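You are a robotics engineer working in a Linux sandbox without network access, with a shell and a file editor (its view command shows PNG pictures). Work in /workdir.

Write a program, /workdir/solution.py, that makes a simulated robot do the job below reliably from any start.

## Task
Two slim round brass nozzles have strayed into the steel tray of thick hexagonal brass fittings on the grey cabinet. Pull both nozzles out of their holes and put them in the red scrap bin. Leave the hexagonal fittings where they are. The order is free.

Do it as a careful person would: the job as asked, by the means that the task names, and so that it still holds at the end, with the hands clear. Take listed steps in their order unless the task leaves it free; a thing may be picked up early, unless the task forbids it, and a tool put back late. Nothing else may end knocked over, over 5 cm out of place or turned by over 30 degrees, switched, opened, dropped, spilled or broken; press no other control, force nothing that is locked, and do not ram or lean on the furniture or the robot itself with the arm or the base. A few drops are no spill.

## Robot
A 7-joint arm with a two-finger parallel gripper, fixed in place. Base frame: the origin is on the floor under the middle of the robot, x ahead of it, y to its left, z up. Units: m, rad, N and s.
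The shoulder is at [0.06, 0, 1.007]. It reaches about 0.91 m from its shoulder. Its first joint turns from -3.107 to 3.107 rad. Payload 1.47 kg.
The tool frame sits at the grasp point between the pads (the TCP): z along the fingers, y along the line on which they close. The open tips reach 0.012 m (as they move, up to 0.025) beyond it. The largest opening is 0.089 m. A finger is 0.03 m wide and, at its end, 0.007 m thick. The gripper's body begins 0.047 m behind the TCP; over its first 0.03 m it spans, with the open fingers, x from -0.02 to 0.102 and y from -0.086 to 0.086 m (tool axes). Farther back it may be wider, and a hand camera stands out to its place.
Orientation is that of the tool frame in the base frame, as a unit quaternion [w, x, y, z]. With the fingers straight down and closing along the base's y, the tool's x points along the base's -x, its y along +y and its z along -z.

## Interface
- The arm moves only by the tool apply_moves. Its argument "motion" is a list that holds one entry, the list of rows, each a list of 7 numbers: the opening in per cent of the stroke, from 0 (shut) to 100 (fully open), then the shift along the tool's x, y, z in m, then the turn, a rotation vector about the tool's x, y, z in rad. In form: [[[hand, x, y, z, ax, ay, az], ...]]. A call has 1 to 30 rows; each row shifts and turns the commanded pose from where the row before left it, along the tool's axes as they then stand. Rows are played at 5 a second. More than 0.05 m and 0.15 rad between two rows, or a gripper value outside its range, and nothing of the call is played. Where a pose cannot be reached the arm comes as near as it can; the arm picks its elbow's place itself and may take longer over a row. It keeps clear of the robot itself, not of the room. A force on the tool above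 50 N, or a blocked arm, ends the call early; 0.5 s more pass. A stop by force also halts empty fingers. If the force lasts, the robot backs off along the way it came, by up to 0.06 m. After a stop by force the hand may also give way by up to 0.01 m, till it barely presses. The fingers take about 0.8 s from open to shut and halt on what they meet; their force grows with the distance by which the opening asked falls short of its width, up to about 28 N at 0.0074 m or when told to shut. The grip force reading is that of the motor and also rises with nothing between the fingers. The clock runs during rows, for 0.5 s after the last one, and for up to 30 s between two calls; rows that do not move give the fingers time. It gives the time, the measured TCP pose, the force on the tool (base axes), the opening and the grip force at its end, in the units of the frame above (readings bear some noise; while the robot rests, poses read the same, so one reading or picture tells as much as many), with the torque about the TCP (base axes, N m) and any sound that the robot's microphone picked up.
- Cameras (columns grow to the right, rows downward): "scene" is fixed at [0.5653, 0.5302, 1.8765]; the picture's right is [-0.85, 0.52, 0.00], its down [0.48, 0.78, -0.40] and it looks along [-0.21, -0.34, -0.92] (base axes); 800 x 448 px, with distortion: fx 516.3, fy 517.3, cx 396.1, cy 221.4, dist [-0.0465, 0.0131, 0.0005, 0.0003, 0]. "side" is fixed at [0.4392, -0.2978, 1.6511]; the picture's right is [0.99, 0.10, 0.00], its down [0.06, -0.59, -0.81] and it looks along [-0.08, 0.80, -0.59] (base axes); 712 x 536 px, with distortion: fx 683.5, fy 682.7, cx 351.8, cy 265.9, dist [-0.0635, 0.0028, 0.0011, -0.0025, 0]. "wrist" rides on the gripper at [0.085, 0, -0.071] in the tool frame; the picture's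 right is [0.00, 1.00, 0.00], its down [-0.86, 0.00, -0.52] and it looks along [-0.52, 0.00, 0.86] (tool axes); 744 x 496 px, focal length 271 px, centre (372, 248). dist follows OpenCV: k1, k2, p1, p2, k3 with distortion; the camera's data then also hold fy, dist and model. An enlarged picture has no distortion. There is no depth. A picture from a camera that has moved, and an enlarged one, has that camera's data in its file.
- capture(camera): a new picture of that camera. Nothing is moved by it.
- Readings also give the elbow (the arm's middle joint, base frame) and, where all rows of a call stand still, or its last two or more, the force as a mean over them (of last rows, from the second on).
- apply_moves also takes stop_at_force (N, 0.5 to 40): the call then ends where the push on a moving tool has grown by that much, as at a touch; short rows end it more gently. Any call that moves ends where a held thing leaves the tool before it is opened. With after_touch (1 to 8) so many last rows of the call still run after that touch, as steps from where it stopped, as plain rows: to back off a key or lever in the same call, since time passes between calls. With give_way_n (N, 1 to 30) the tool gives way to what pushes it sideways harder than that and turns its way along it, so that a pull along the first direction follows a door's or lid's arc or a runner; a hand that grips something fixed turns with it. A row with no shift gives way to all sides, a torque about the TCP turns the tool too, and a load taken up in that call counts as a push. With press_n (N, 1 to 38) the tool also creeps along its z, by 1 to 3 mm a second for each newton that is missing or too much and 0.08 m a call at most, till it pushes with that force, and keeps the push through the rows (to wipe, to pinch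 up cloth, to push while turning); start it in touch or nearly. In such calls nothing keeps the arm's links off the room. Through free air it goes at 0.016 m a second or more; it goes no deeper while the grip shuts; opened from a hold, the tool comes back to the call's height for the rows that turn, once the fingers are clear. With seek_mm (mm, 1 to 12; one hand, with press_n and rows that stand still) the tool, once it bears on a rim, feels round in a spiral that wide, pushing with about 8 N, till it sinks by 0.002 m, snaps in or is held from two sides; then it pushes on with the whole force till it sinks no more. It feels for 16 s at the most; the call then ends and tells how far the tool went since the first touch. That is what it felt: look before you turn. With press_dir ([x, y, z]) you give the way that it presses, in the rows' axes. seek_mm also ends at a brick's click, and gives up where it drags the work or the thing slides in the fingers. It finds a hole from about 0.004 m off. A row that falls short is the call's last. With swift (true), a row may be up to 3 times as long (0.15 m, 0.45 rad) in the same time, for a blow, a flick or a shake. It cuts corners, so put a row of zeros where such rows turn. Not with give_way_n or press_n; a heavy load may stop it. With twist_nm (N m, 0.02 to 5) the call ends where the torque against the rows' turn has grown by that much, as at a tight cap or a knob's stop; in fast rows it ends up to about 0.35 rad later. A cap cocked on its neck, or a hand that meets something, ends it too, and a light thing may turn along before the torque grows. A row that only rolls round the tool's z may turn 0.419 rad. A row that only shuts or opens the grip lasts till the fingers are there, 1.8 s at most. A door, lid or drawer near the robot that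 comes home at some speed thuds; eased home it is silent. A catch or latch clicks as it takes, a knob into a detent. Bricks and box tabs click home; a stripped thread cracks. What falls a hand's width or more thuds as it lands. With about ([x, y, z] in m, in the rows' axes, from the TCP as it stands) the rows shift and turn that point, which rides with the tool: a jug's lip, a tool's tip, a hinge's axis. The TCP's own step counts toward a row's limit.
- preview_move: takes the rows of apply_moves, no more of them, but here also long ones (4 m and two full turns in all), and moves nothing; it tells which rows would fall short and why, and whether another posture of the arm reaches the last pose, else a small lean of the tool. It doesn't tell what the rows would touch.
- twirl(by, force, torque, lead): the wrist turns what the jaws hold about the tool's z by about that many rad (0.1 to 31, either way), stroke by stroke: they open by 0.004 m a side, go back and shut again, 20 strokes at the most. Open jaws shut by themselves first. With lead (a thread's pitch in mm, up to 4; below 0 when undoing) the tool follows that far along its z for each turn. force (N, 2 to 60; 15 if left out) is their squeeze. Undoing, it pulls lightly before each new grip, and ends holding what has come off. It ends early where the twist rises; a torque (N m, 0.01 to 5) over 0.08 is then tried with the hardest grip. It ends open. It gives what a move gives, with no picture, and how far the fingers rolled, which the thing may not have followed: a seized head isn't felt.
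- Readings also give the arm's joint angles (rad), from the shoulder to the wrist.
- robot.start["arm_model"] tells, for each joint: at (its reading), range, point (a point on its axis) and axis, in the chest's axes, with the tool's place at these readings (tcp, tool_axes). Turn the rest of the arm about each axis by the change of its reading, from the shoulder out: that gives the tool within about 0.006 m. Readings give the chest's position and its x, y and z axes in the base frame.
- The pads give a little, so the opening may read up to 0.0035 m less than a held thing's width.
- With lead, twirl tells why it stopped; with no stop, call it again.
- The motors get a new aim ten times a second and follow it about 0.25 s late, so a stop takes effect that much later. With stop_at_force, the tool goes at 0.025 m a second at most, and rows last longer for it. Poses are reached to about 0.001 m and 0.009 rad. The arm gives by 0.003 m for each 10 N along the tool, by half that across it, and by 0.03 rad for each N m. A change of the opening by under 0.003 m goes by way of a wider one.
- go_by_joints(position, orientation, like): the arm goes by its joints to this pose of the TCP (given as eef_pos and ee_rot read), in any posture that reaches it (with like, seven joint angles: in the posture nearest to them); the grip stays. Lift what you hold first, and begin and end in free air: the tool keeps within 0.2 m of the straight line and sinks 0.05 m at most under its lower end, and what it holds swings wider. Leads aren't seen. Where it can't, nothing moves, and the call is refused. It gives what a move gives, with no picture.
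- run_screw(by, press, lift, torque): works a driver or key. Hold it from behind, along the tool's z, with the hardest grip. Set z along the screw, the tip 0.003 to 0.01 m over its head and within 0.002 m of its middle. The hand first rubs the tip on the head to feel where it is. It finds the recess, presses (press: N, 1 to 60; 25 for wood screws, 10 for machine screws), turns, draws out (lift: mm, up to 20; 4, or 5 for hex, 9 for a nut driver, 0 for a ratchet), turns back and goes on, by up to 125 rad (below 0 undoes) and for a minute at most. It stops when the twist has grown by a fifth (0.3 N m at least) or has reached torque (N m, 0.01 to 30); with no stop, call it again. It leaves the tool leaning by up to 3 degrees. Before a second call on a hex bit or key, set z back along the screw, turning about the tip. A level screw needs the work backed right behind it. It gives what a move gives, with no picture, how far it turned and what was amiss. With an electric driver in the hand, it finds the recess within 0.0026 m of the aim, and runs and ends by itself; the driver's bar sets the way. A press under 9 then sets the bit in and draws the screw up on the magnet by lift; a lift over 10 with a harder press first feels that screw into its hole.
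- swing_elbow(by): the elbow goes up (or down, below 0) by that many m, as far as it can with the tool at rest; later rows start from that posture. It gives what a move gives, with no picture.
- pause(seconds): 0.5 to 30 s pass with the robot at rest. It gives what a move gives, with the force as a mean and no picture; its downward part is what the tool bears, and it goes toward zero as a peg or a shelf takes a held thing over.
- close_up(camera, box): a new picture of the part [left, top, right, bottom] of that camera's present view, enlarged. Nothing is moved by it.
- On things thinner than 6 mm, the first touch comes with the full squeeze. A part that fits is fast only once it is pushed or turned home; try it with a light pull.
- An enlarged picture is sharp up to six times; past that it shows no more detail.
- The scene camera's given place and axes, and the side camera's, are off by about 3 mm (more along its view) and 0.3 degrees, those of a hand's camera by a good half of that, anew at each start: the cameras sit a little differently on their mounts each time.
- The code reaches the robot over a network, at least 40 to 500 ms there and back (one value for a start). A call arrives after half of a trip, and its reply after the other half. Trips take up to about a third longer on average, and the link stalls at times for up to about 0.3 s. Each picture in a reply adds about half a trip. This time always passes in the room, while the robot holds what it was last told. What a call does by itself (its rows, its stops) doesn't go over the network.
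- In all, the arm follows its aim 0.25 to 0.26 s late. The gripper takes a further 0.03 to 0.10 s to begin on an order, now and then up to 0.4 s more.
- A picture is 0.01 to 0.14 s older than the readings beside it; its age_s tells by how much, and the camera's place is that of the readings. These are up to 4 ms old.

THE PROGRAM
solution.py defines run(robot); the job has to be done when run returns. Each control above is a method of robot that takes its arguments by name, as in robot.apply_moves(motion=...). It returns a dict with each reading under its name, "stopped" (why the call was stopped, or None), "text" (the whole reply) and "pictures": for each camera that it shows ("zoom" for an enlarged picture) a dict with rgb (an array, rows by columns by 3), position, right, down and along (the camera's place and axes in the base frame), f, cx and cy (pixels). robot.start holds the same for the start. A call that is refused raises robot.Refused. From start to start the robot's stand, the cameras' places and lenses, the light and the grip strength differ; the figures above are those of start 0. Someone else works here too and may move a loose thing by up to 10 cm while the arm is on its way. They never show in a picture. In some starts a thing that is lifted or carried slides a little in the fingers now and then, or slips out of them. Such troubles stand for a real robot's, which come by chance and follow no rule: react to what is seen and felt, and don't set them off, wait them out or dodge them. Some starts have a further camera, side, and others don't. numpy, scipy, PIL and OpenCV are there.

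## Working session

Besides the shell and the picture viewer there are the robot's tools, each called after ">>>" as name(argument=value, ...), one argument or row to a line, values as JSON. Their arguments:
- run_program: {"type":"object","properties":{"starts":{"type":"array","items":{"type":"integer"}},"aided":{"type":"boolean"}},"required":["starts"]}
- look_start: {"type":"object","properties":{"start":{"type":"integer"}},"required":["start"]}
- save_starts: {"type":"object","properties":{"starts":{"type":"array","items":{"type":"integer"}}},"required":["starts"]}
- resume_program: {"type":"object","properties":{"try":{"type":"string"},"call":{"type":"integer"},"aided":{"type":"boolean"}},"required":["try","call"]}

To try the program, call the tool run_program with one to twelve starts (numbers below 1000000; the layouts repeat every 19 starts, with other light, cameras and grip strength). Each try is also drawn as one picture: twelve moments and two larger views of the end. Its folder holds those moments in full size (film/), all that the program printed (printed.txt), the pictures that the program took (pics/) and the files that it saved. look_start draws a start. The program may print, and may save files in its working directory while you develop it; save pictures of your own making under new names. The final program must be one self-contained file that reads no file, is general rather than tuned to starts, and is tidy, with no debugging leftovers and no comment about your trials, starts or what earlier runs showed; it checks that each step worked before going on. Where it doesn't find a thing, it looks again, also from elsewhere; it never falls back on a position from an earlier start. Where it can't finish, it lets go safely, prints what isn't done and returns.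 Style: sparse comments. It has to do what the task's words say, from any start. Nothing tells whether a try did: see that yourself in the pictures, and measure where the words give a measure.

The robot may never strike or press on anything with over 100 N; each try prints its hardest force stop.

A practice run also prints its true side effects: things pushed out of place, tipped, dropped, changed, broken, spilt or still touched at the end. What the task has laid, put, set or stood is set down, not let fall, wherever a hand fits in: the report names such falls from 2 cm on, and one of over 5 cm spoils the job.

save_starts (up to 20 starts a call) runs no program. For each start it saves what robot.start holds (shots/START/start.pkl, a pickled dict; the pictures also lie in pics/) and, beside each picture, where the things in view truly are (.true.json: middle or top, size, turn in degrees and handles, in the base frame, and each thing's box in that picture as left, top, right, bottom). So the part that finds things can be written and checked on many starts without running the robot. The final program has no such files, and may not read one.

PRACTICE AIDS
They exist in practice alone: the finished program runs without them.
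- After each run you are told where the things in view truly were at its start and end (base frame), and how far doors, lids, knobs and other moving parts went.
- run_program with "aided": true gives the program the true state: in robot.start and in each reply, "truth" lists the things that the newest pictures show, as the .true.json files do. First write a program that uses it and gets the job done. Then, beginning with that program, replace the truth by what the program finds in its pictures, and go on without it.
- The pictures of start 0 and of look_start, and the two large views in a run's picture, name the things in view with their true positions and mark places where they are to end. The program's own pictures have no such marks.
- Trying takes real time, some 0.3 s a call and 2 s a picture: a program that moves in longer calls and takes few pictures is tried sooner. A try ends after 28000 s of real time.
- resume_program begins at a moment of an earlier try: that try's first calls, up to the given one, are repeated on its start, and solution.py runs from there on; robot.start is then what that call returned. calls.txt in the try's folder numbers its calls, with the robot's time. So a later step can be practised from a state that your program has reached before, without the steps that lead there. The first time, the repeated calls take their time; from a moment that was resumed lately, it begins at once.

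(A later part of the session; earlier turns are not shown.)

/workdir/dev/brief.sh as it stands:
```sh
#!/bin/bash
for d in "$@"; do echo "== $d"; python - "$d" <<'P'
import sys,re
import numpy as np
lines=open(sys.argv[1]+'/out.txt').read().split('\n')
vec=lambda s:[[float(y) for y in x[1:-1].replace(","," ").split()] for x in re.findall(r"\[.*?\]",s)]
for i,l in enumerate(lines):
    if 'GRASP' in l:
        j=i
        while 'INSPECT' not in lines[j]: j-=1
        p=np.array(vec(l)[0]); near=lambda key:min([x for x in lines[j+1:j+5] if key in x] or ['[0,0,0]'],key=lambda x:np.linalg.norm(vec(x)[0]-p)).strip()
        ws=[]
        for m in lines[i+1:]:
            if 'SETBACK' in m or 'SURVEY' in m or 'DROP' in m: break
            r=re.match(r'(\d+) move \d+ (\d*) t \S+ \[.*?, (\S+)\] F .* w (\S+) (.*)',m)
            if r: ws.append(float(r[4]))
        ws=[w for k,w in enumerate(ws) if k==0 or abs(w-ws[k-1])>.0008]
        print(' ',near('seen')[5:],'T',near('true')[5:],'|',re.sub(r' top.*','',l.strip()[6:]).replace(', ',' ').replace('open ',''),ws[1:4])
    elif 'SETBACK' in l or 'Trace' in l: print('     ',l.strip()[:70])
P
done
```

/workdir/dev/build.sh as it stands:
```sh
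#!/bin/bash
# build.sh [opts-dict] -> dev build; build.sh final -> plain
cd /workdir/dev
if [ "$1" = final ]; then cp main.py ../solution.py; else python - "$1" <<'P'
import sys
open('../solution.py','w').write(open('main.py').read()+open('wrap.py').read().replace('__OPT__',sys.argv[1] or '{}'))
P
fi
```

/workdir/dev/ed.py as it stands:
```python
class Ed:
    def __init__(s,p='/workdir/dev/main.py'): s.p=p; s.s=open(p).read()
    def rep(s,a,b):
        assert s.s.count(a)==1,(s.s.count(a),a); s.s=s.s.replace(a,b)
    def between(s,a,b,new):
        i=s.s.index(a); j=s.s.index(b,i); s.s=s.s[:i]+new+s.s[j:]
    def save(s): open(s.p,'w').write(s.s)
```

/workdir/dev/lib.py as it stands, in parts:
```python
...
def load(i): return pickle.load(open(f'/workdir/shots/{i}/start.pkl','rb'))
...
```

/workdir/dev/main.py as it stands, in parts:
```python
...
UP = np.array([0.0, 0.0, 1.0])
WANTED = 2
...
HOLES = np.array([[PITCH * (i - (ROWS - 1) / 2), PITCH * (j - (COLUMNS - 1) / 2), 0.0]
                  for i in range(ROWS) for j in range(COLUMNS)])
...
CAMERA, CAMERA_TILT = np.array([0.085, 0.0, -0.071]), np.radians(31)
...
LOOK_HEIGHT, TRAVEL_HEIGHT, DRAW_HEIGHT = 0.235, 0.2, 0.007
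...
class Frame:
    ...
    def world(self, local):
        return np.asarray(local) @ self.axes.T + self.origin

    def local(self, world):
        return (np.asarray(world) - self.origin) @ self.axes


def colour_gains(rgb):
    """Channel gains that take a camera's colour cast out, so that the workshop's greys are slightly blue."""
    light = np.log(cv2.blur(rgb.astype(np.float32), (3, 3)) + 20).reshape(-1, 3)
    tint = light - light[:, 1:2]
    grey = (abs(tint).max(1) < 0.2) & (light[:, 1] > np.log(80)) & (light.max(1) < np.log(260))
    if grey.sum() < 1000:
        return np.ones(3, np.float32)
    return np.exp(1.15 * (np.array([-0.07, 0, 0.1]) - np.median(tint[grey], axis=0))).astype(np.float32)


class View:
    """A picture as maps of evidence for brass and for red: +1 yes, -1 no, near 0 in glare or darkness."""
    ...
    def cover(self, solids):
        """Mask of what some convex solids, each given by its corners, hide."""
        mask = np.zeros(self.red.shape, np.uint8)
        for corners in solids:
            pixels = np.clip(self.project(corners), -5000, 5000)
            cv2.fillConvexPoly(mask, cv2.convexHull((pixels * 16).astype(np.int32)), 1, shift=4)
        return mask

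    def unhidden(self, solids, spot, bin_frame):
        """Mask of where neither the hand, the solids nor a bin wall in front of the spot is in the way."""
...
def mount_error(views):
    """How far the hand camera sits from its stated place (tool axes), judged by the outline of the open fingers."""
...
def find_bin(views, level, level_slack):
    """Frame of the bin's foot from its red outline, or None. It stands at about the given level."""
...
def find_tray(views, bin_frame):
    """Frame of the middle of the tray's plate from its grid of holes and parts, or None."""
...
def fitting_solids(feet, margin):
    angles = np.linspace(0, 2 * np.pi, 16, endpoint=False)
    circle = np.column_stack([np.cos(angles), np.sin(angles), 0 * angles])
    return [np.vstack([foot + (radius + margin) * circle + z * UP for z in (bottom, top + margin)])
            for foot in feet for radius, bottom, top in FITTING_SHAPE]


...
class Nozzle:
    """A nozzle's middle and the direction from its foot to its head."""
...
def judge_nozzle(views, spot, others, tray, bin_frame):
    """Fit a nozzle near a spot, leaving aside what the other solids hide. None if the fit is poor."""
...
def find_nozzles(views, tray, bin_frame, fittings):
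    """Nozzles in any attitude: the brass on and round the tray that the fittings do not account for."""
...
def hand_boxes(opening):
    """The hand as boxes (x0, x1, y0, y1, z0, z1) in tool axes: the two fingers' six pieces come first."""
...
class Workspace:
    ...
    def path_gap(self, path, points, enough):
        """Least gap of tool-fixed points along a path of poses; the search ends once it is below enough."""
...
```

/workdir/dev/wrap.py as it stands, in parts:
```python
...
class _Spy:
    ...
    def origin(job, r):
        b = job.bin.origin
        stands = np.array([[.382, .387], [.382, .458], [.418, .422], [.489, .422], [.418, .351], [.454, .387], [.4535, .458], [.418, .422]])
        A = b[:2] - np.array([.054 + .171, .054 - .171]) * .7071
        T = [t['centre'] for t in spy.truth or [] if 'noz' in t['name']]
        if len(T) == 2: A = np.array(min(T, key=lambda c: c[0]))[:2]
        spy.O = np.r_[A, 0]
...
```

```bash
cd /workdir; grep -h WARN runs/037*/out.txt | sort | uniq -c; python dev/slips.py runs/037*; dev/brief.sh runs/037_start308 | cut -c1-190; for s in 304 307 329; do echo == $s; awk '/GRASP/{n++} n>=1' runs/037_start$s/out.txt | grep "as much\|seen\|true\|GRASP" | cut -c1-100 | sed -n '1,20p' | grep -v "seen" ; done
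```

```text
037_start308
     z0.995 t0.10 [22.3, 15.5, 0.1] LOST v-0.04 z1.17
     z0.998 t0.51 [21.8, 0.2] LOST v-0.04 z1.16
     z0.994 t0.00 [22.6] down 1.0106
     z0.997 t0.51 [21.7, 0.0] LOST v-0.03 z1.17
     z0.992 t0.00 [22.6, 0.0] LOST v-0.04 z1.16
     z0.998 t0.10 [17.1] down 1.0205
037_start314
     z0.995 t0.21 [22.5, 15.7] down 1.03
     z0.997 t0.36 [22.4, 0.1] LOST v-0.03 z1.17
     z0.999 t0.52 [21.6] down 1.0043
037_start318
     z0.994 t0.00 [22.5, 0.2] LOST v-0.04 z1.17
     z0.996 t0.21 [22.1] down 1.0129
     z0.996 t-0.00 [15.1, 0.0] LOST v-0.03 z1.02
     z0.998 t0.10 [22.1, 11.8, 0.0] LOST v-0.03 z1.05
     z0.998 t0.36 [15.1] down 1.0103
== runs/037_start308
  [-0.0005, 0.0009, 0.9788] [0.0, 0.0, 1.0] 0.83 T [0.0, 0.0, 0.979] 0 | 2.48 [0.0047 0.0009 0.9945] x [0.99 -0.0 0.1] z [0.1 -0.0 -0.99] 0.036 0.022  [0.0223, 0.0155, 0.0001]
      SETBACK the nozzle slipped out of the fingers
  [0.0399, -0.0271, 0.9832] [-0.0, 0.0, -1.0] 0.72 T [0.0403, -0.0276, 0.991] 0 | 2.87 [0.0353 -0.0262 0.9979] x [0.84 -0.17 0.52] z [0.51 -0.1 -0.85] 0.036 0.022  [0.0218, 0.0002]
      SETBACK the nozzle slipped out of the fingers
  [0.1101, 0.0004, 0.9786] [0.0, 0.0, 1.0] 0.77 T [0.1103, 0.0, 0.979] 0 | 2.44 [0.1176 0.0004 0.9936] x [1.0 -0.0 0.0] z [0.0 0.0 -1.0] 0.036 0.022  [0.0226, 0.0343, 0.0889]
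  [0.0696, -0.0354, 0.9727] [-0.98, 0.21, -0.04] 0.89 T [0.07, -0.0361, 0.974] 91 | 2.03 [0.0735 -0.0365 0.997] x [0.83 -0.18 0.52] z [0.51 -0.1 -0.85] 0.03 0.022  [0.0217, 0.0]
      SETBACK the nozzle slipped out of the fingers
  [0.1111, -0.0025, 0.9746] [0.32, -0.94, 0.14] 0.82 T [0.1117, -0.0028, 0.974] 91 | 2.13 [0.1088 0.004 0.9916] x [-0.33 0.95 0.0] z [0.0 0.0 -1.0] 0.046 0.022  [0.0226, 0.0]
      SETBACK the nozzle slipped out of the fingers
  [0.1343, -0.089, 0.9757] [-0.98, -0.14, 0.11] 0.86 T [0.1344, -0.0891, 0.977] 90 | -0.74 [0.1326 -0.0689 1.0053] x [-0.17 0.92 -0.35] z [-0.0 -0.36 -0.93] 0.0 0.0 ROLL [-0.015  0.015  0.  
  [0.1303, -0.088, 0.9743] [-0.98, -0.17, -0.09] 0.85 T [0.1308, -0.0884, 0.977] 97 | -0.8 [0.1431 -0.069 1.0068] x [0.39 0.87 -0.3] z [0.1 -0.36 -0.93] 0.0 0.0 ROLL [-0.003  0.02  -0.   ] [
  [0.1272, -0.0842, 0.9761] [-0.99, -0.11, 0.04] 0.81 T [0.1273, -0.0849, 0.977] 90 | 0.16 [0.123 -0.0611 0.9948] x [-0.12 0.92 -0.37] z [0.1 -0.36 -0.93] 0.064 0.0508 PINCH [-0.028  0.028  
  [0.0991, -0.0566, 0.9757] [-0.99, -0.1, -0.01] 0.87 T [0.0997, -0.0573, 0.977] 90 | 1.07 [0.1257 -0.0481 0.9979] x [0.99 0.12 0.07] z [0.1 -0.24 -0.97] 0.025 0.0166  [0.0171, 0.0289, 0.088
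== 304
   GRASP 2.48 [0.0058, 0.0004, 0.9934] x [0.99, 0.0, 0.1] z [0.1, 0.0, -0.99] open 0.036 0.022  top 
34 move 15 3 t 76.7 [0.0283, -0.1721, 1.0091] F [-0.7, 0.0, 0.9] w 0.0224 stopped in row 11: the for
     true [0.111, -0.0007, 0.979] 0
     true [0.0226, -0.1725, 0.995] 0
     true [0.111, -0.0007, 0.979] 0
     true [0.0226, -0.1725, 0.995] 0
   GRASP 2.44 [0.1191, -0.0004, 0.9923] x [1.0, -0.0, 0.0] z [0.0, 0.0, -1.0] open 0.036 0.022  top 
61 move 13 3 t 130.9 [0.068, -0.173, 1.0141] F [-0.4, 0.1, 0.2] w 0.0216 stopped in row 9: the force
     true [0.0523, -0.1754, 0.989] 62
     true [0.0177, -0.1718, 0.995] 0
== 307
   GRASP 2.44 [0.0065, -0.0001, 0.9951] x [0.99, 0.0, 0.1] z [0.1, 0.0, -0.99] open 0.036 0.022  top
31 move 14 3 t 71.8 [0.0274, -0.1723, 1.0116] F [0.1, 0.3, 0.5] w 0.0225 stopped in row 11: the forc
     true [0.111, -0.0007, 0.979] 0
     true [0.0212, -0.1725, 0.995] 0
     true [0.111, -0.0007, 0.979] 0
     true [0.0212, -0.1725, 0.995] 0
   GRASP 2.31 [0.115, -0.0005, 0.9945] x [0.98, 0.0, 0.21] z [0.21, 0.0, -0.98] open 0.036 0.022  to
59 move 13 3 t 123.4 [0.0563, -0.1721, 1.0107] F [0.0, -0.8, 0.4] w 0.0222 stopped in row 10: the fo
     true [0.0523, -0.1725, 0.995] 0
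     true [0.0212, -0.1725, 0.995] 0
== 329
   GRASP 2.44 [0.0075, 0.0007, 0.993] x [1.0, 0.0, 0.0] z [0.0, 0.0, -1.0] open 0.036 0.022  top [0.
34 move 14 3 t 72.3 [0.0243, -0.1727, 1.013] F [0.7, 0.0, -0.3] w 0.0225 stopped in row 11: the forc
     true [0.111, 0.0007, 0.979] 0
     true [-0.012, -0.1704, 0.981] 90
     true [0.111, 0.0007, 0.979] 0
     true [-0.012, -0.1704, 0.981] 90
   GRASP 2.26 [0.1117, -0.0001, 0.9969] x [0.93, 0.0, 0.36] z [0.36, 0.0, -0.93] open 0.036 0.022  t
63 move 14 3 t 124.6 [0.0375, -0.1724, 1.0137] F [-0.4, 0.4, 0.4] w 0.022 stopped in row 11: the for
     true [0.0368, -0.1725, 0.995] 0
     true [-0.012, -0.1704, 0.981] 90
```

```bash
cd /workdir; cp dev/main.py dev/main_v8.py; dev/build.sh final; cmp solution.py dev/main.py && python -c "import ast;ast.parse(open('solution.py').read())"; grep -n "open(\|truth\|pickle\|import \|#" solution.py; wc -l solution.py; md5sum solution.py
```

```text
2:from contextlib import suppress
3:from dataclasses import dataclass, replace
4:from functools import lru_cache
5:from itertools import islice, product
7:import cv2
8:import numpy as np
9:from numpy.lib.stride_tricks import sliding_window_view
10:from scipy.ndimage import map_coordinates
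11:from scipy.spatial import cKDTree
12:from scipy.spatial.transform import Rotation as Rot
17:# The nozzle's radius along its axis, from the threaded foot to the barbed head.
24:# Where it can be gripped (place along the axis, half width), and where it balances.
27:# A fitting in its hole, as cylinders (radius, bottom, top) over the tray's plate.
35:# Half length and half width of the bin; its low wall is at -x.
483:            # The walls are thickened on their far side, so that none passes between the points of the hand.
647:        # Across its axis the nozzle rolls at half the fingers' speed, and so runs off their ends.
1180 solution.py
042e079f2254d66edbddfb94fef29da6  solution.py
```

>>> run_program(
  starts=[1001,2002,3003,4004,5005,6006,7007,8008,9009,10010,11011,12012],
)

```text
start 1001: the program ran to its end; ended at 142 s after 75 calls; force stops 0; side effects: none; picture: runs/038_start1001/film.png
truly, at the start (base frame, m): brass nozzle middle [0.567, 0.501, 0.979], turned -135.0 degrees; scrap bin middle [0.649, 0.338, 1.028], turned -45.0 degrees; brass nozzle middle [0.489, 0.422, 0.979], turned -135.0 degrees
truly, at the end (base frame, m): brass nozzle middle [0.638, 0.326, 0.995], turned -136.0 degrees; scrap bin middle [0.649, 0.338, 1.028], turned -45.0 degrees; brass nozzle middle [0.598, 0.295, 0.981], turned -18.0 degrees
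Both nozzles are in the scrap bin.

start 2002: the program ran to its end; ended at 138 s after 72 calls; force stops 0; side effects: none; picture: runs/038_start2002/film.png
truly, at the start (base frame, m): brass nozzle middle [0.461, 0.536, 0.979], turned -135.0 degrees; scrap bin middle [0.543, 0.373, 1.028], turned -45.0 degrees; brass nozzle middle [0.382, 0.458, 0.979], turned -135.0 degrees
truly, at the end (base frame, m): brass nozzle middle [0.567, 0.398, 0.995], turned -129.0 degrees; scrap bin middle [0.543, 0.373, 1.028], turned -45.0 degrees; brass nozzle middle [0.525, 0.353, 0.995], turned -134.0 degrees
Both nozzles are in the scrap bin.

start 3003: the program ran to its end; ended at 195 s after 88 calls; force stops 0; side effects: none; picture: runs/038_start3003/film.png
truly, at the start (base frame, m): brass nozzle middle [0.496, 0.501, 0.979], turned -135.0 degrees; scrap bin middle [0.578, 0.338, 1.028], turned -45.0 degrees; brass nozzle middle [0.418, 0.422, 0.979], turned -135.0 degrees
truly, at the end (base frame, m): brass nozzle middle [0.555, 0.316, 0.995], turned -149.0 degrees; scrap bin middle [0.578, 0.338, 1.028], turned -45.0 degrees; brass nozzle middle [0.608, 0.367, 0.981], turned -38.0 degrees
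Setback: the nozzle slipped out of the fingers
Both nozzles are in the scrap bin.

start 4004: the program ran to its end; ended at 144 s after 66 calls; force stops 0; side effects: none; picture: runs/038_start4004/film.png
truly, at the start (base frame, m): brass nozzle middle [0.461, 0.536, 0.979], turned -135.0 degrees; scrap bin middle [0.543, 0.373, 1.028], turned -45.0 degrees; brass nozzle middle [0.382, 0.458, 0.979], turned -135.0 degrees
truly, at the end (base frame, m): brass nozzle middle [0.565, 0.398, 0.995], turned -135.0 degrees; scrap bin middle [0.543, 0.373, 1.028], turned -45.0 degrees; brass nozzle middle [0.523, 0.354, 0.995], turned -134.0 degrees
Both nozzles are in the scrap bin.

start 5005: the program ran to its end; ended at 159 s after 74 calls; force stops 0; side effects: none; picture: runs/038_start5005/film.png
truly, at the start (base frame, m): brass nozzle middle [0.461, 0.465, 0.979], turned -135.0 degrees; scrap bin middle [0.543, 0.303, 1.028], turned -45.0 degrees; brass nozzle middle [0.383, 0.387, 0.979], turned -135.0 degrees
truly, at the end (base frame, m): brass nozzle middle [0.519, 0.28, 0.995], turned -135.0 degrees; scrap bin middle [0.543, 0.303, 1.028], turned -45.0 degrees; brass nozzle middle [0.546, 0.306, 0.995], turned -135.0 degrees
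Both nozzles are in the scrap bin.

start 6006: the program ran to its end; ended at 151 s after 69 calls; force stops 0; side effects: none; picture: runs/038_start6006/film.png
truly, at the start (base frame, m): brass nozzle middle [0.567, 0.501, 0.979], turned -135.0 degrees; scrap bin middle [0.649, 0.338, 1.028], turned -45.0 degrees; brass nozzle middle [0.489, 0.422, 0.979], turned -135.0 degrees
truly, at the end (base frame, m): brass nozzle middle [0.671, 0.362, 0.995], turned -134.0 degrees; scrap bin middle [0.649, 0.338, 1.028], turned -45.0 degrees; brass nozzle middle [0.633, 0.319, 0.995], turned -137.0 degrees
Both nozzles are in the scrap bin.

start 7007: the program ran to its end; ended at 798 s after 338 calls; force stops 0; side effects: none; picture: runs/038_start7007/film.png
truly, at the start (base frame, m): brass nozzle middle [0.496, 0.501, 0.979], turned -135.0 degrees; scrap bin middle [0.578, 0.338, 1.028], turned -45.0 degrees; brass nozzle middle [0.418, 0.422, 0.979], turned -135.0 degrees
truly, at the end (base frame, m): brass nozzle middle [0.544, 0.304, 0.995], turned -122.0 degrees; scrap bin middle [0.579, 0.338, 1.028], turned -45.0 degrees; brass nozzle middle [0.58, 0.338, 0.981], turned 119.0 degrees
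Setback: the nozzle slipped out of the fingers
Setback: the nozzle slipped out of the fingers
Both nozzles are in the scrap bin.

start 8008: the program ran to its end; ended at 147 s after 69 calls; force stops 0; side effects: none; picture: runs/038_start8008/film.png
truly, at the start (base frame, m): brass nozzle middle [0.496, 0.501, 0.979], turned -135.0 degrees; scrap bin middle [0.578, 0.338, 1.028], turned -45.0 degrees; brass nozzle middle [0.418, 0.422, 0.979], turned -135.0 degrees
truly, at the end (base frame, m): brass nozzle middle [0.58, 0.339, 0.995], turned -142.0 degrees; scrap bin middle [0.578, 0.338, 1.028], turned -45.0 degrees; brass nozzle middle [0.545, 0.303, 0.995], turned -120.0 degrees
Both nozzles are in the scrap bin.

start 9009: the program ran to its end; ended at 213 s after 91 calls; force stops 0; side effects: none; picture: runs/038_start9009/film.png
truly, at the start (base frame, m): brass nozzle middle [0.461, 0.536, 0.979], turned -135.0 degrees; scrap bin middle [0.543, 0.373, 1.028], turned -45.0 degrees; brass nozzle middle [0.382, 0.458, 0.979], turned -135.0 degrees
truly, at the end (base frame, m): brass nozzle middle [0.541, 0.373, 0.995], turned -135.0 degrees; scrap bin middle [0.543, 0.373, 1.028], turned -45.0 degrees; brass nozzle middle [0.52, 0.351, 0.995], turned -135.0 degrees
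Setback: a nozzle is not to be seen
Setback: a nozzle is not to be seen
Setback: a nozzle is not to be seen
Setback: a nozzle is not to be seen
Not done: 1 of 2 nozzles were last seen in the scrap bin.

start 10010: the program ran to its end; ended at 165 s after 73 calls; force stops 0; side effects: none; picture: runs/038_start10010/film.png
truly, at the start (base frame, m): brass nozzle middle [0.567, 0.501, 0.979], turned -135.0 degrees; scrap bin middle [0.649, 0.338, 1.028], turned -45.0 degrees; brass nozzle middle [0.489, 0.422, 0.979], turned -135.0 degrees
truly, at the end (base frame, m): brass nozzle middle [0.638, 0.327, 0.995], turned -136.0 degrees; scrap bin middle [0.649, 0.338, 1.028], turned -45.0 degrees; brass nozzle middle [0.605, 0.287, 0.981], turned 139.0 degrees
Both nozzles are in the scrap bin.

start 11011: the program ran to its end; ended at 136 s after 68 calls; force stops 0; side effects: none; picture: runs/038_start11011/film.png
truly, at the start (base frame, m): brass nozzle middle [0.567, 0.501, 0.979], turned -135.0 degrees; scrap bin middle [0.649, 0.338, 1.028], turned -45.0 degrees; brass nozzle middle [0.489, 0.422, 0.979], turned -135.0 degrees
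truly, at the end (base frame, m): brass nozzle middle [0.671, 0.361, 0.995], turned -135.0 degrees; scrap bin middle [0.649, 0.338, 1.028], turned -45.0 degrees; brass nozzle middle [0.605, 0.29, 0.981], turned 72.0 degrees
Both nozzles are in the scrap bin.

start 12012: the program ran to its end; ended at 139 s after 67 calls; force stops 0; side effects: none; picture: runs/038_start12012/film.png
truly, at the start (base frame, m): brass nozzle middle [0.461, 0.465, 0.979], turned -135.0 degrees; scrap bin middle [0.543, 0.303, 1.028], turned -45.0 degrees; brass nozzle middle [0.383, 0.387, 0.979], turned -135.0 degrees
truly, at the end (base frame, m): brass nozzle middle [0.521, 0.281, 0.995], turned -135.0 degrees; scrap bin middle [0.543, 0.303, 1.028], turned -45.0 degrees; brass nozzle middle [0.567, 0.329, 0.995], turned -134.0 degrees
Both nozzles are in the scrap bin.
```

```bash
cd /workdir; ls runs/038_start9009/pics | tr '\n' ' ' | cut -c1-1500; python - <<'P'
import glob,cv2,numpy as np
f=sorted(glob.glob('runs/038_start9009/pics/*wrist.png'))[-12:]
print(f[0],f[-1])
im=[cv2.resize(cv2.imread(x),(496,331)) for x in f[:6]]
cv2.imwrite('dev/v.png',np.vstack([np.hstack(im[:3]),np.hstack(im[3:])]))
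P
```

```text
000_scene.json 000_scene.png 000_side.json 000_side.png 000_wrist.json 000_wrist.png 008_wrist.json 008_wrist.png 010_wrist.json 010_wrist.png 013_wrist.json 013_wrist.png 016_zoom.json 016_zoom.png 021_zoom.json 021_zoom.png 035_wrist.json 035_wrist.png 047_wrist.json 047_wrist.png 049_wrist.json 049_wrist.png 053_wrist.json 053_wrist.png 056_zoom.json 056_zoom.png 062_zoom.json 062_zoom.png 072_wrist.json 072_wrist.png 084_wrist.json 084_wrist.png 086_wrist.json 086_wrist.png 088_wrist.json 088_wrist.png 092_wrist.json 092_wrist.png 094_wrist.json 094_wrist.png 096_wrist.json 096_wrist.png 100_wrist.json 100_wrist.png 102_wrist.json 102_wrist.png 104_wrist.json 104_wrist.png 108_wrist.json 108_wrist.png 110_wrist.json 110_wrist.png 112_wrist.json 112_wrist.png 
runs/038_start9009/pics/084_wrist.png runs/038_start9009/pics/112_wrist.png
```

View /workdir/dev/v.png

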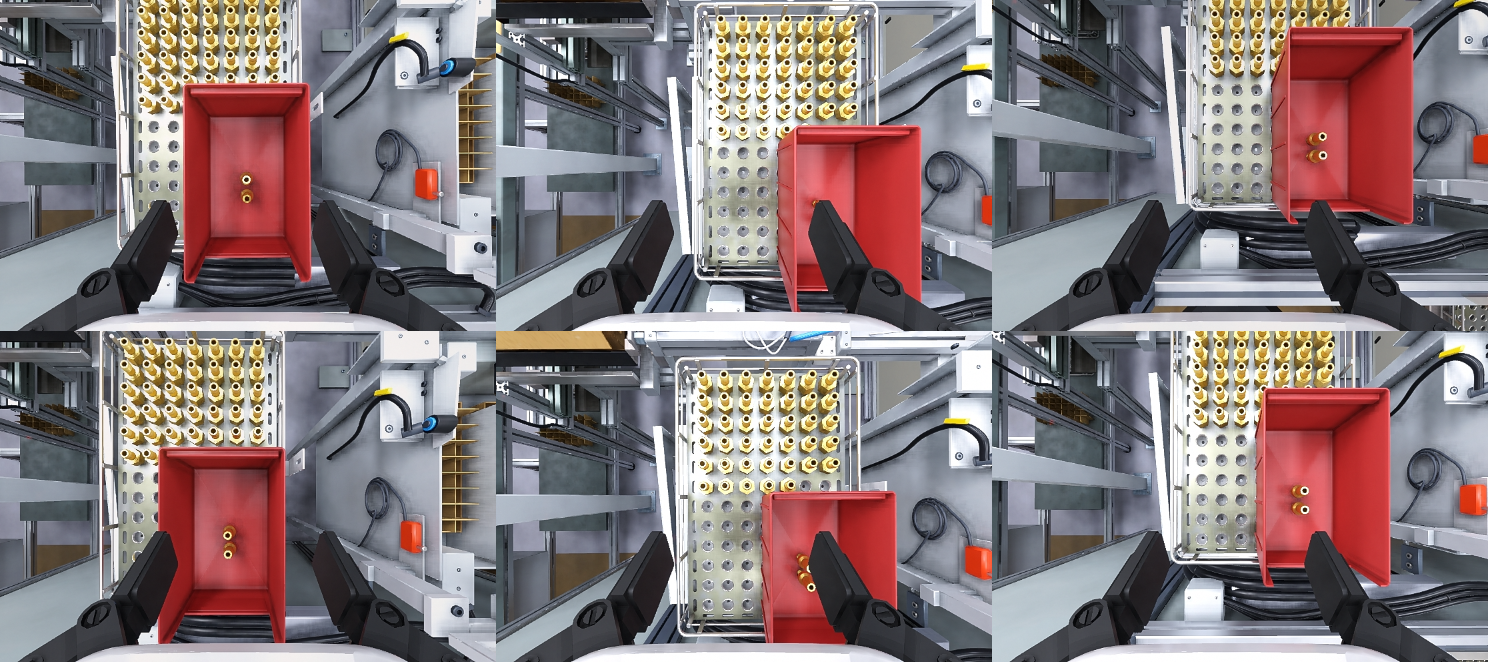

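View /workdir/runs/038_start7007/film.png

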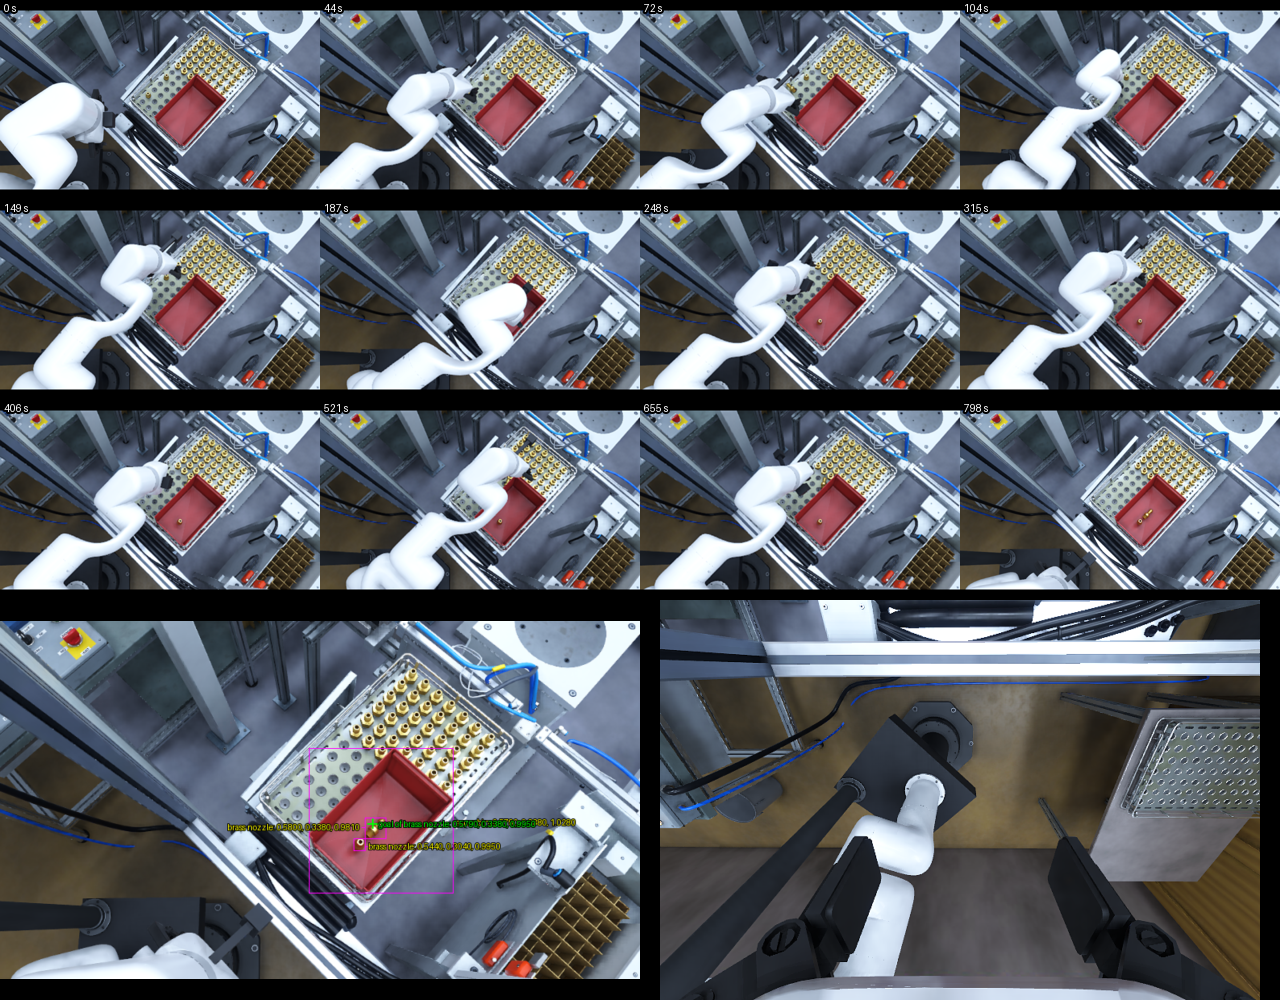

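```bash
cd /workdir/dev; cat ../runs/038_start9009/pics/084_wrist.json | tr -d ' \n' | cut -c1-600; echo; cat > t_pair.py <<'P'
import sys,json,glob
import main
from main import *
S=np.sqrt(.5)
def view(f,gains=None):
    p=json.load(open(f[:-4]+'.json')); p['rgb']=cv2.imread(f)[...,::-1]
    v=View(p,gains)
    r,d,a=v.axes; y=r; z=-np.sin(CAMERA_TILT)*d+np.cos(CAMERA_TILT)*a; R=Rot.from_matrix(np.column_stack([np.cross(y,z),y,z]))
    pos=v.eye-R.apply(CAMERA); v.tool=(pos,R)
    v.hand=cv2.dilate(v.cover([pos+R.apply(list(product(*np.reshape(b,(3,2))))) for b in hand_boxes(.0885)[:6]]),np.ones((5,5)))
    return v
def scene(files):
    V=[view(files[0])]; V+=[view(f,V[0].gains) for f in files[1:]]
    e=mount_error(V)
    for v in V: v.eye+=v.tool[1].apply(e)
    b=find_bin(V,.966,.006); t=find_tray(V,b)
    return V,t,b,t.world(HOLES[HOLES[:,0]>0])
if __name__=='__main__':
    f=sorted(glob.glob('../runs/038_start9009/pics/*wrist.png'))[-12:]
    jn=main.judge_nozzle; fn=main.fit_nozzle
    for k in range(4):
        V,t,b,fit=scene(f[3*k:3*k+3])
        def loud(*a):
            r=jn(*a); print('   spot',b.local(a[1]).round(3),'->',b.local(last[0].centre).round(3),(last[0].axis@b.axes).round(2),round(last[0].fit,2),r is not None); return r
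        last=[None]
        def keep(*a): last[0]=fn(*a); return last[0]
        main.judge_nozzle,main.fit_nozzle=loud,keep
        print(k,len(find_nozzles(V,t,b,fit)))
P
python t_pair.py 2>&1 | tail -30
```

```text
{"position":[0.5545,0.3872,1.3042],"right":[0.7009,-0.7132,0.0027],"down":[-0.7132,-0.7009,0.0014],"along":[0.0008,-0.0029,-1.0],"f":271.3,"cx":372.0,"cy":248.0,"age_s":0.025}

   spot [ 0.001 -0.004  0.015] -> [-0.016 -0.     0.017] [ 0.96 -0.06 -0.29] 0.58 True
0 1
   spot [-0.023 -0.002  0.015] -> [-0.018  0.001  0.016] [0.99 0.1  0.08] 0.73 True
   spot [-0.037  0.265  0.015] -> [-0.045  0.31   0.026] [-0.03 -0.47  0.88] -0.07 False
   spot [0.355 0.036 0.015] -> [0.318 0.027 0.015] [-0.83  0.44  0.34] 0.0 False
1 1
   spot [ 0.004 -0.007  0.015] -> [-0.014 -0.001  0.019] [-0.96  0.03  0.28] 0.61 True
   spot [ 0.011 -0.02   0.015] -> [0.001 0.    0.028] [ 0.01 -0.03  1.  ] 0.49 False
   spot [-0.022 -0.022  0.015] -> [-0.029 -0.     0.028] [ 0.01 -0.03  1.  ] 0.53 True
2 2
   spot [-0.019  0.001  0.015] -> [-0.017  0.001  0.016] [-0.96  0.04 -0.28] 0.7 True
   spot [0.111 0.052 0.015] -> [0.122 0.063 0.018] [-0.48  0.08  0.87] 0.23 False
3 1
```

```bash
cd /workdir/dev; python - <<'P'
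from ed import Ed
e=Ed()
e.rep('''def find_nozzles(views, tray, bin_frame, fittings):
''','''def one_or_two(views, nozzle, others, tray, bin_frame):
    """The nozzle, or two that stand side by side where it seems to lie, whichever explains more of the brass."""
    def explained(nozzles):
        solids = [solid for each in nozzles for solid in each.solids(0)]
        return sum((view.brass * view.unhidden(others, nozzle.centre, bin_frame) * view.cover(solids)).sum()
                   for view in views)

    ends = [Nozzle(nozzle.centre + along * nozzle.axis * [1, 1, 0] + 0.012 * UP, UP) for along in (-0.015, 0.015)]
    pair = [judge_nozzle(views, end.centre, [*others, *other.solids(0.001)], tray, bin_frame)
            for end, other in (ends, ends[::-1])]
    return pair if all(pair) and explained(pair) > 1.3 * explained([nozzle]) else [nozzle]


def find_nozzles(views, tray, bin_frame, fittings):
''')
e.rep('''    return sorted(nozzles, key=lambda nozzle: -nozzle.fit)[:WANTED]
''','''    if len(nozzles) == 1:
        return one_or_two(views, nozzles[0], solids, tray, bin_frame)
    return sorted(nozzles, key=lambda nozzle: -nozzle.fit)[:WANTED]
''')
e.rep('''        gap = min(space.path_gap(path, points, 0.002), 0.008)
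        if gap > least:
            least, best = gap + 0.001, path
    return best
''','''        gap = space.path_gap(path, points, 0.002)
        apart = min([0.05] + [np.linalg.norm((spot - other.centre)[:2]) for other in space.nozzles])
        room = min(gap, 0.008) + 0.15 * apart
        if gap > 0.002 and room > least:
            least, best = room + 0.001, path
    return best
''')
e.rep("best, least, top = None, 0.002, space.tray.origin[2] + TRAVEL_HEIGHT","best, least, top = None, 0, space.tray.origin[2] + TRAVEL_HEIGHT")
e.save()
P
cat > t_pair2.py <<'P'
from t_pair import *
def ratio(V,n,others,t,b):
    ex=lambda N: sum((v.brass*v.unhidden(others,n.centre,b)*v.cover([s for x in N for s in x.solids(0)])).sum() for v in V)
    ends=[Nozzle(n.centre+a*n.axis*[1,1,0]+.012*UP,UP) for a in(-.015,.015)]
    pair=[judge_nozzle(V,e.centre,[*others,*o.solids(.001)],t,b) for e,o in(ends,ends[::-1])]
    return [p and round(p.fit,2) for p in pair], round(ex(pair)/ex([n]),2) if all(pair) else None
if sys.argv[1]=='0':
    f=sorted(glob.glob('../runs/038_start9009/pics/*wrist.png'))[-12:]
    for k in range(4):
        V,t,b,fit=scene(f[3*k:3*k+3]); keep=main.one_or_two; main.one_or_two=lambda V,n,*a:[n]; N=find_nozzles(V,t,b,fit); main.one_or_two=keep
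        print('pair',k,len(N),ratio(V,N[0],fitting_solids(fit,.002),t,b),[b.local(n.centre).round(3).tolist() for n in find_nozzles(V,t,b,fit)],flush=True)
runs=sorted(glob.glob('../runs/031*')+glob.glob('../runs/038_start[137]0*')+glob.glob('../runs/038_start11*'))
for d in runs[int(sys.argv[1])::2]:
    V,t,b,fit=scene(sorted(glob.glob(d+'/pics/*wrist.png'))[-3:]); N=find_nozzles(V,t,b,fit)
    for n in N:
        others=fitting_solids(fit,.002)+[s for o in N if o is not n for s in o.solids(.003)]
        print(d[8:],len(N),round(n.axis[2],1),round(n.fit,2),ratio(V,n,others,t,b),flush=True)
P
(python t_pair2.py 0 > f0.txt 2>&1 & python t_pair2.py 1 > f1.txt 2>&1; wait); cat f0.txt f1.txt | sed 's/np.float64//g; s/np.float32//g' | cut -c1-150 | head -50
```

```text
pair 0 1 ([(0.76), (0.71)], (1.64)) [[-0.031, 0.001, 0.028], [-0.001, 0.001, 0.029]]
pair 1 1 ([(0.77), (0.75)], (1.41)) [[-0.031, 0.001, 0.028], [-0.002, 0.001, 0.029]]
pair 2 2 ([(0.78), (0.76)], (1.79)) [[-0.014, -0.001, 0.019], [-0.029, -0.0, 0.028]]
pair 3 1 ([(0.75), (0.66)], (1.35)) [[-0.003, 0.001, 0.029], [-0.032, 0.0, 0.028]]
031_start206 2 -0.2 0.89 ([(0.85), (0.84)], (0.99))
031_start206 2 -0.0 0.87 ([(0.82), (0.8)], (0.97))
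031_start208 2 -0.2 0.92 ([(0.88), (0.84)], (0.97))
031_start208 2 -0.1 0.89 ([(0.83), (0.81)], (0.99))
031_start210 2 1.0 0.74 ([None, None], None)
031_start210 2 1.0 0.61 ([None, None], None)
038_start1001 2 -0.2 0.9 ([(0.85), (0.81)], (1.0))
038_start1001 2 1.0 0.84 ([None, None], None)
038_start11011 2 -0.2 0.9 ([(0.85), (0.8)], (1.02))
038_start11011 2 1.0 0.69 ([None, None], None)
038_start7007 2 -0.2 0.88 ([(0.83), (0.8)], (1.0))
038_start7007 2 1.0 0.81 ([None, None], None)
031_start207 2 -0.2 0.91 ([(0.88), (0.85)], (0.98))
031_start207 2 0.2 0.9 ([(0.85), (0.82)], (1.0))
031_start209 2 -0.2 0.91 ([(0.88), (0.83)], (1.0))
031_start209 2 -0.2 0.9 ([(0.86), (0.81)], (1.0))
031_start211 2 -0.2 0.92 ([(0.89), (0.85)], (1.01))
031_start211 2 1.0 0.87 ([None, None], None)
038_start10010 2 -0.1 0.9 ([(0.85), (0.79)], (1.02))
038_start10010 2 1.0 0.84 ([None, None], None)
038_start3003 2 -0.2 0.91 ([(0.88), (0.84)], (0.98))
038_start3003 2 1.0 0.78 ([None, None], None)
```

```bash
cd /workdir; md5sum solution.py dev/main*.py; grep -n "one_or_two" dev/main.py; diff dev/main_v8.py dev/main.py
```

```text
042e079f2254d66edbddfb94fef29da6  solution.py
71c7aa5850f3ef19f57ee0aa4689970e  dev/main.py
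6c54acd77d369d5ced41ed9079777fe4  dev/main_v1.py
274cc5fcb209419d80342d369125b785  dev/main_v2.py
04ecfa45a8f6f5ea1de145b6d496398c  dev/main_v3.py
501e7707f4703ac085b2f06509fe3606  dev/main_v4.py
f4b387b134ed84752422fe0e608c8323  dev/main_v5.py
6e2dc3326383e6a7d86fcdbead74e43f  dev/main_v6.py
317e09518d6fecf0d19f2da729910970  dev/main_v7.py
042e079f2254d66edbddfb94fef29da6  dev/main_v8.py
398:def one_or_two(views, nozzle, others, tray, bin_frame):
433:        return one_or_two(views, nozzles[0], solids, tray, bin_frame)
397a398,410
> def one_or_two(views, nozzle, others, tray, bin_frame):
>     """The nozzle, or two that stand side by side where it seems to lie, whichever explains more of the brass."""
>     def explained(nozzles):
>         solids = [solid for each in nozzles for solid in each.solids(0)]
>         return sum((view.brass * view.unhidden(others, nozzle.centre, bin_frame) * view.cover(solids)).sum()
>                    for view in views)
> 
>     ends = [Nozzle(nozzle.centre + along * nozzle.axis * [1, 1, 0] + 0.012 * UP, UP) for along in (-0.015, 0.015)]
>     pair = [judge_nozzle(views, end.centre, [*others, *other.solids(0.001)], tray, bin_frame)
>             for end, other in (ends, ends[::-1])]
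>     return pair if all(pair) and explained(pair) > 1.3 * explained([nozzle]) else [nozzle]
> 
> 
418a432,433
>     if len(nozzles) == 1:
>         return one_or_two(views, nozzles[0], solids, tray, bin_frame)
740c755
<     best, least, top = None, 0.002, space.tray.origin[2] + TRAVEL_HEIGHT
---
>     best, least, top = None, 0, space.tray.origin[2] + TRAVEL_HEIGHT
745,747c760,764
<         gap = min(space.path_gap(path, points, 0.002), 0.008)
<         if gap > least:
<             least, best = gap + 0.001, path
---
>         gap = space.path_gap(path, points, 0.002)
>         apart = min([0.05] + [np.linalg.norm((spot - other.centre)[:2]) for other in space.nozzles])
>         room = min(gap, 0.008) + 0.15 * apart
>         if gap > 0.002 and room > least:
>             least, best = room + 0.001, path
```

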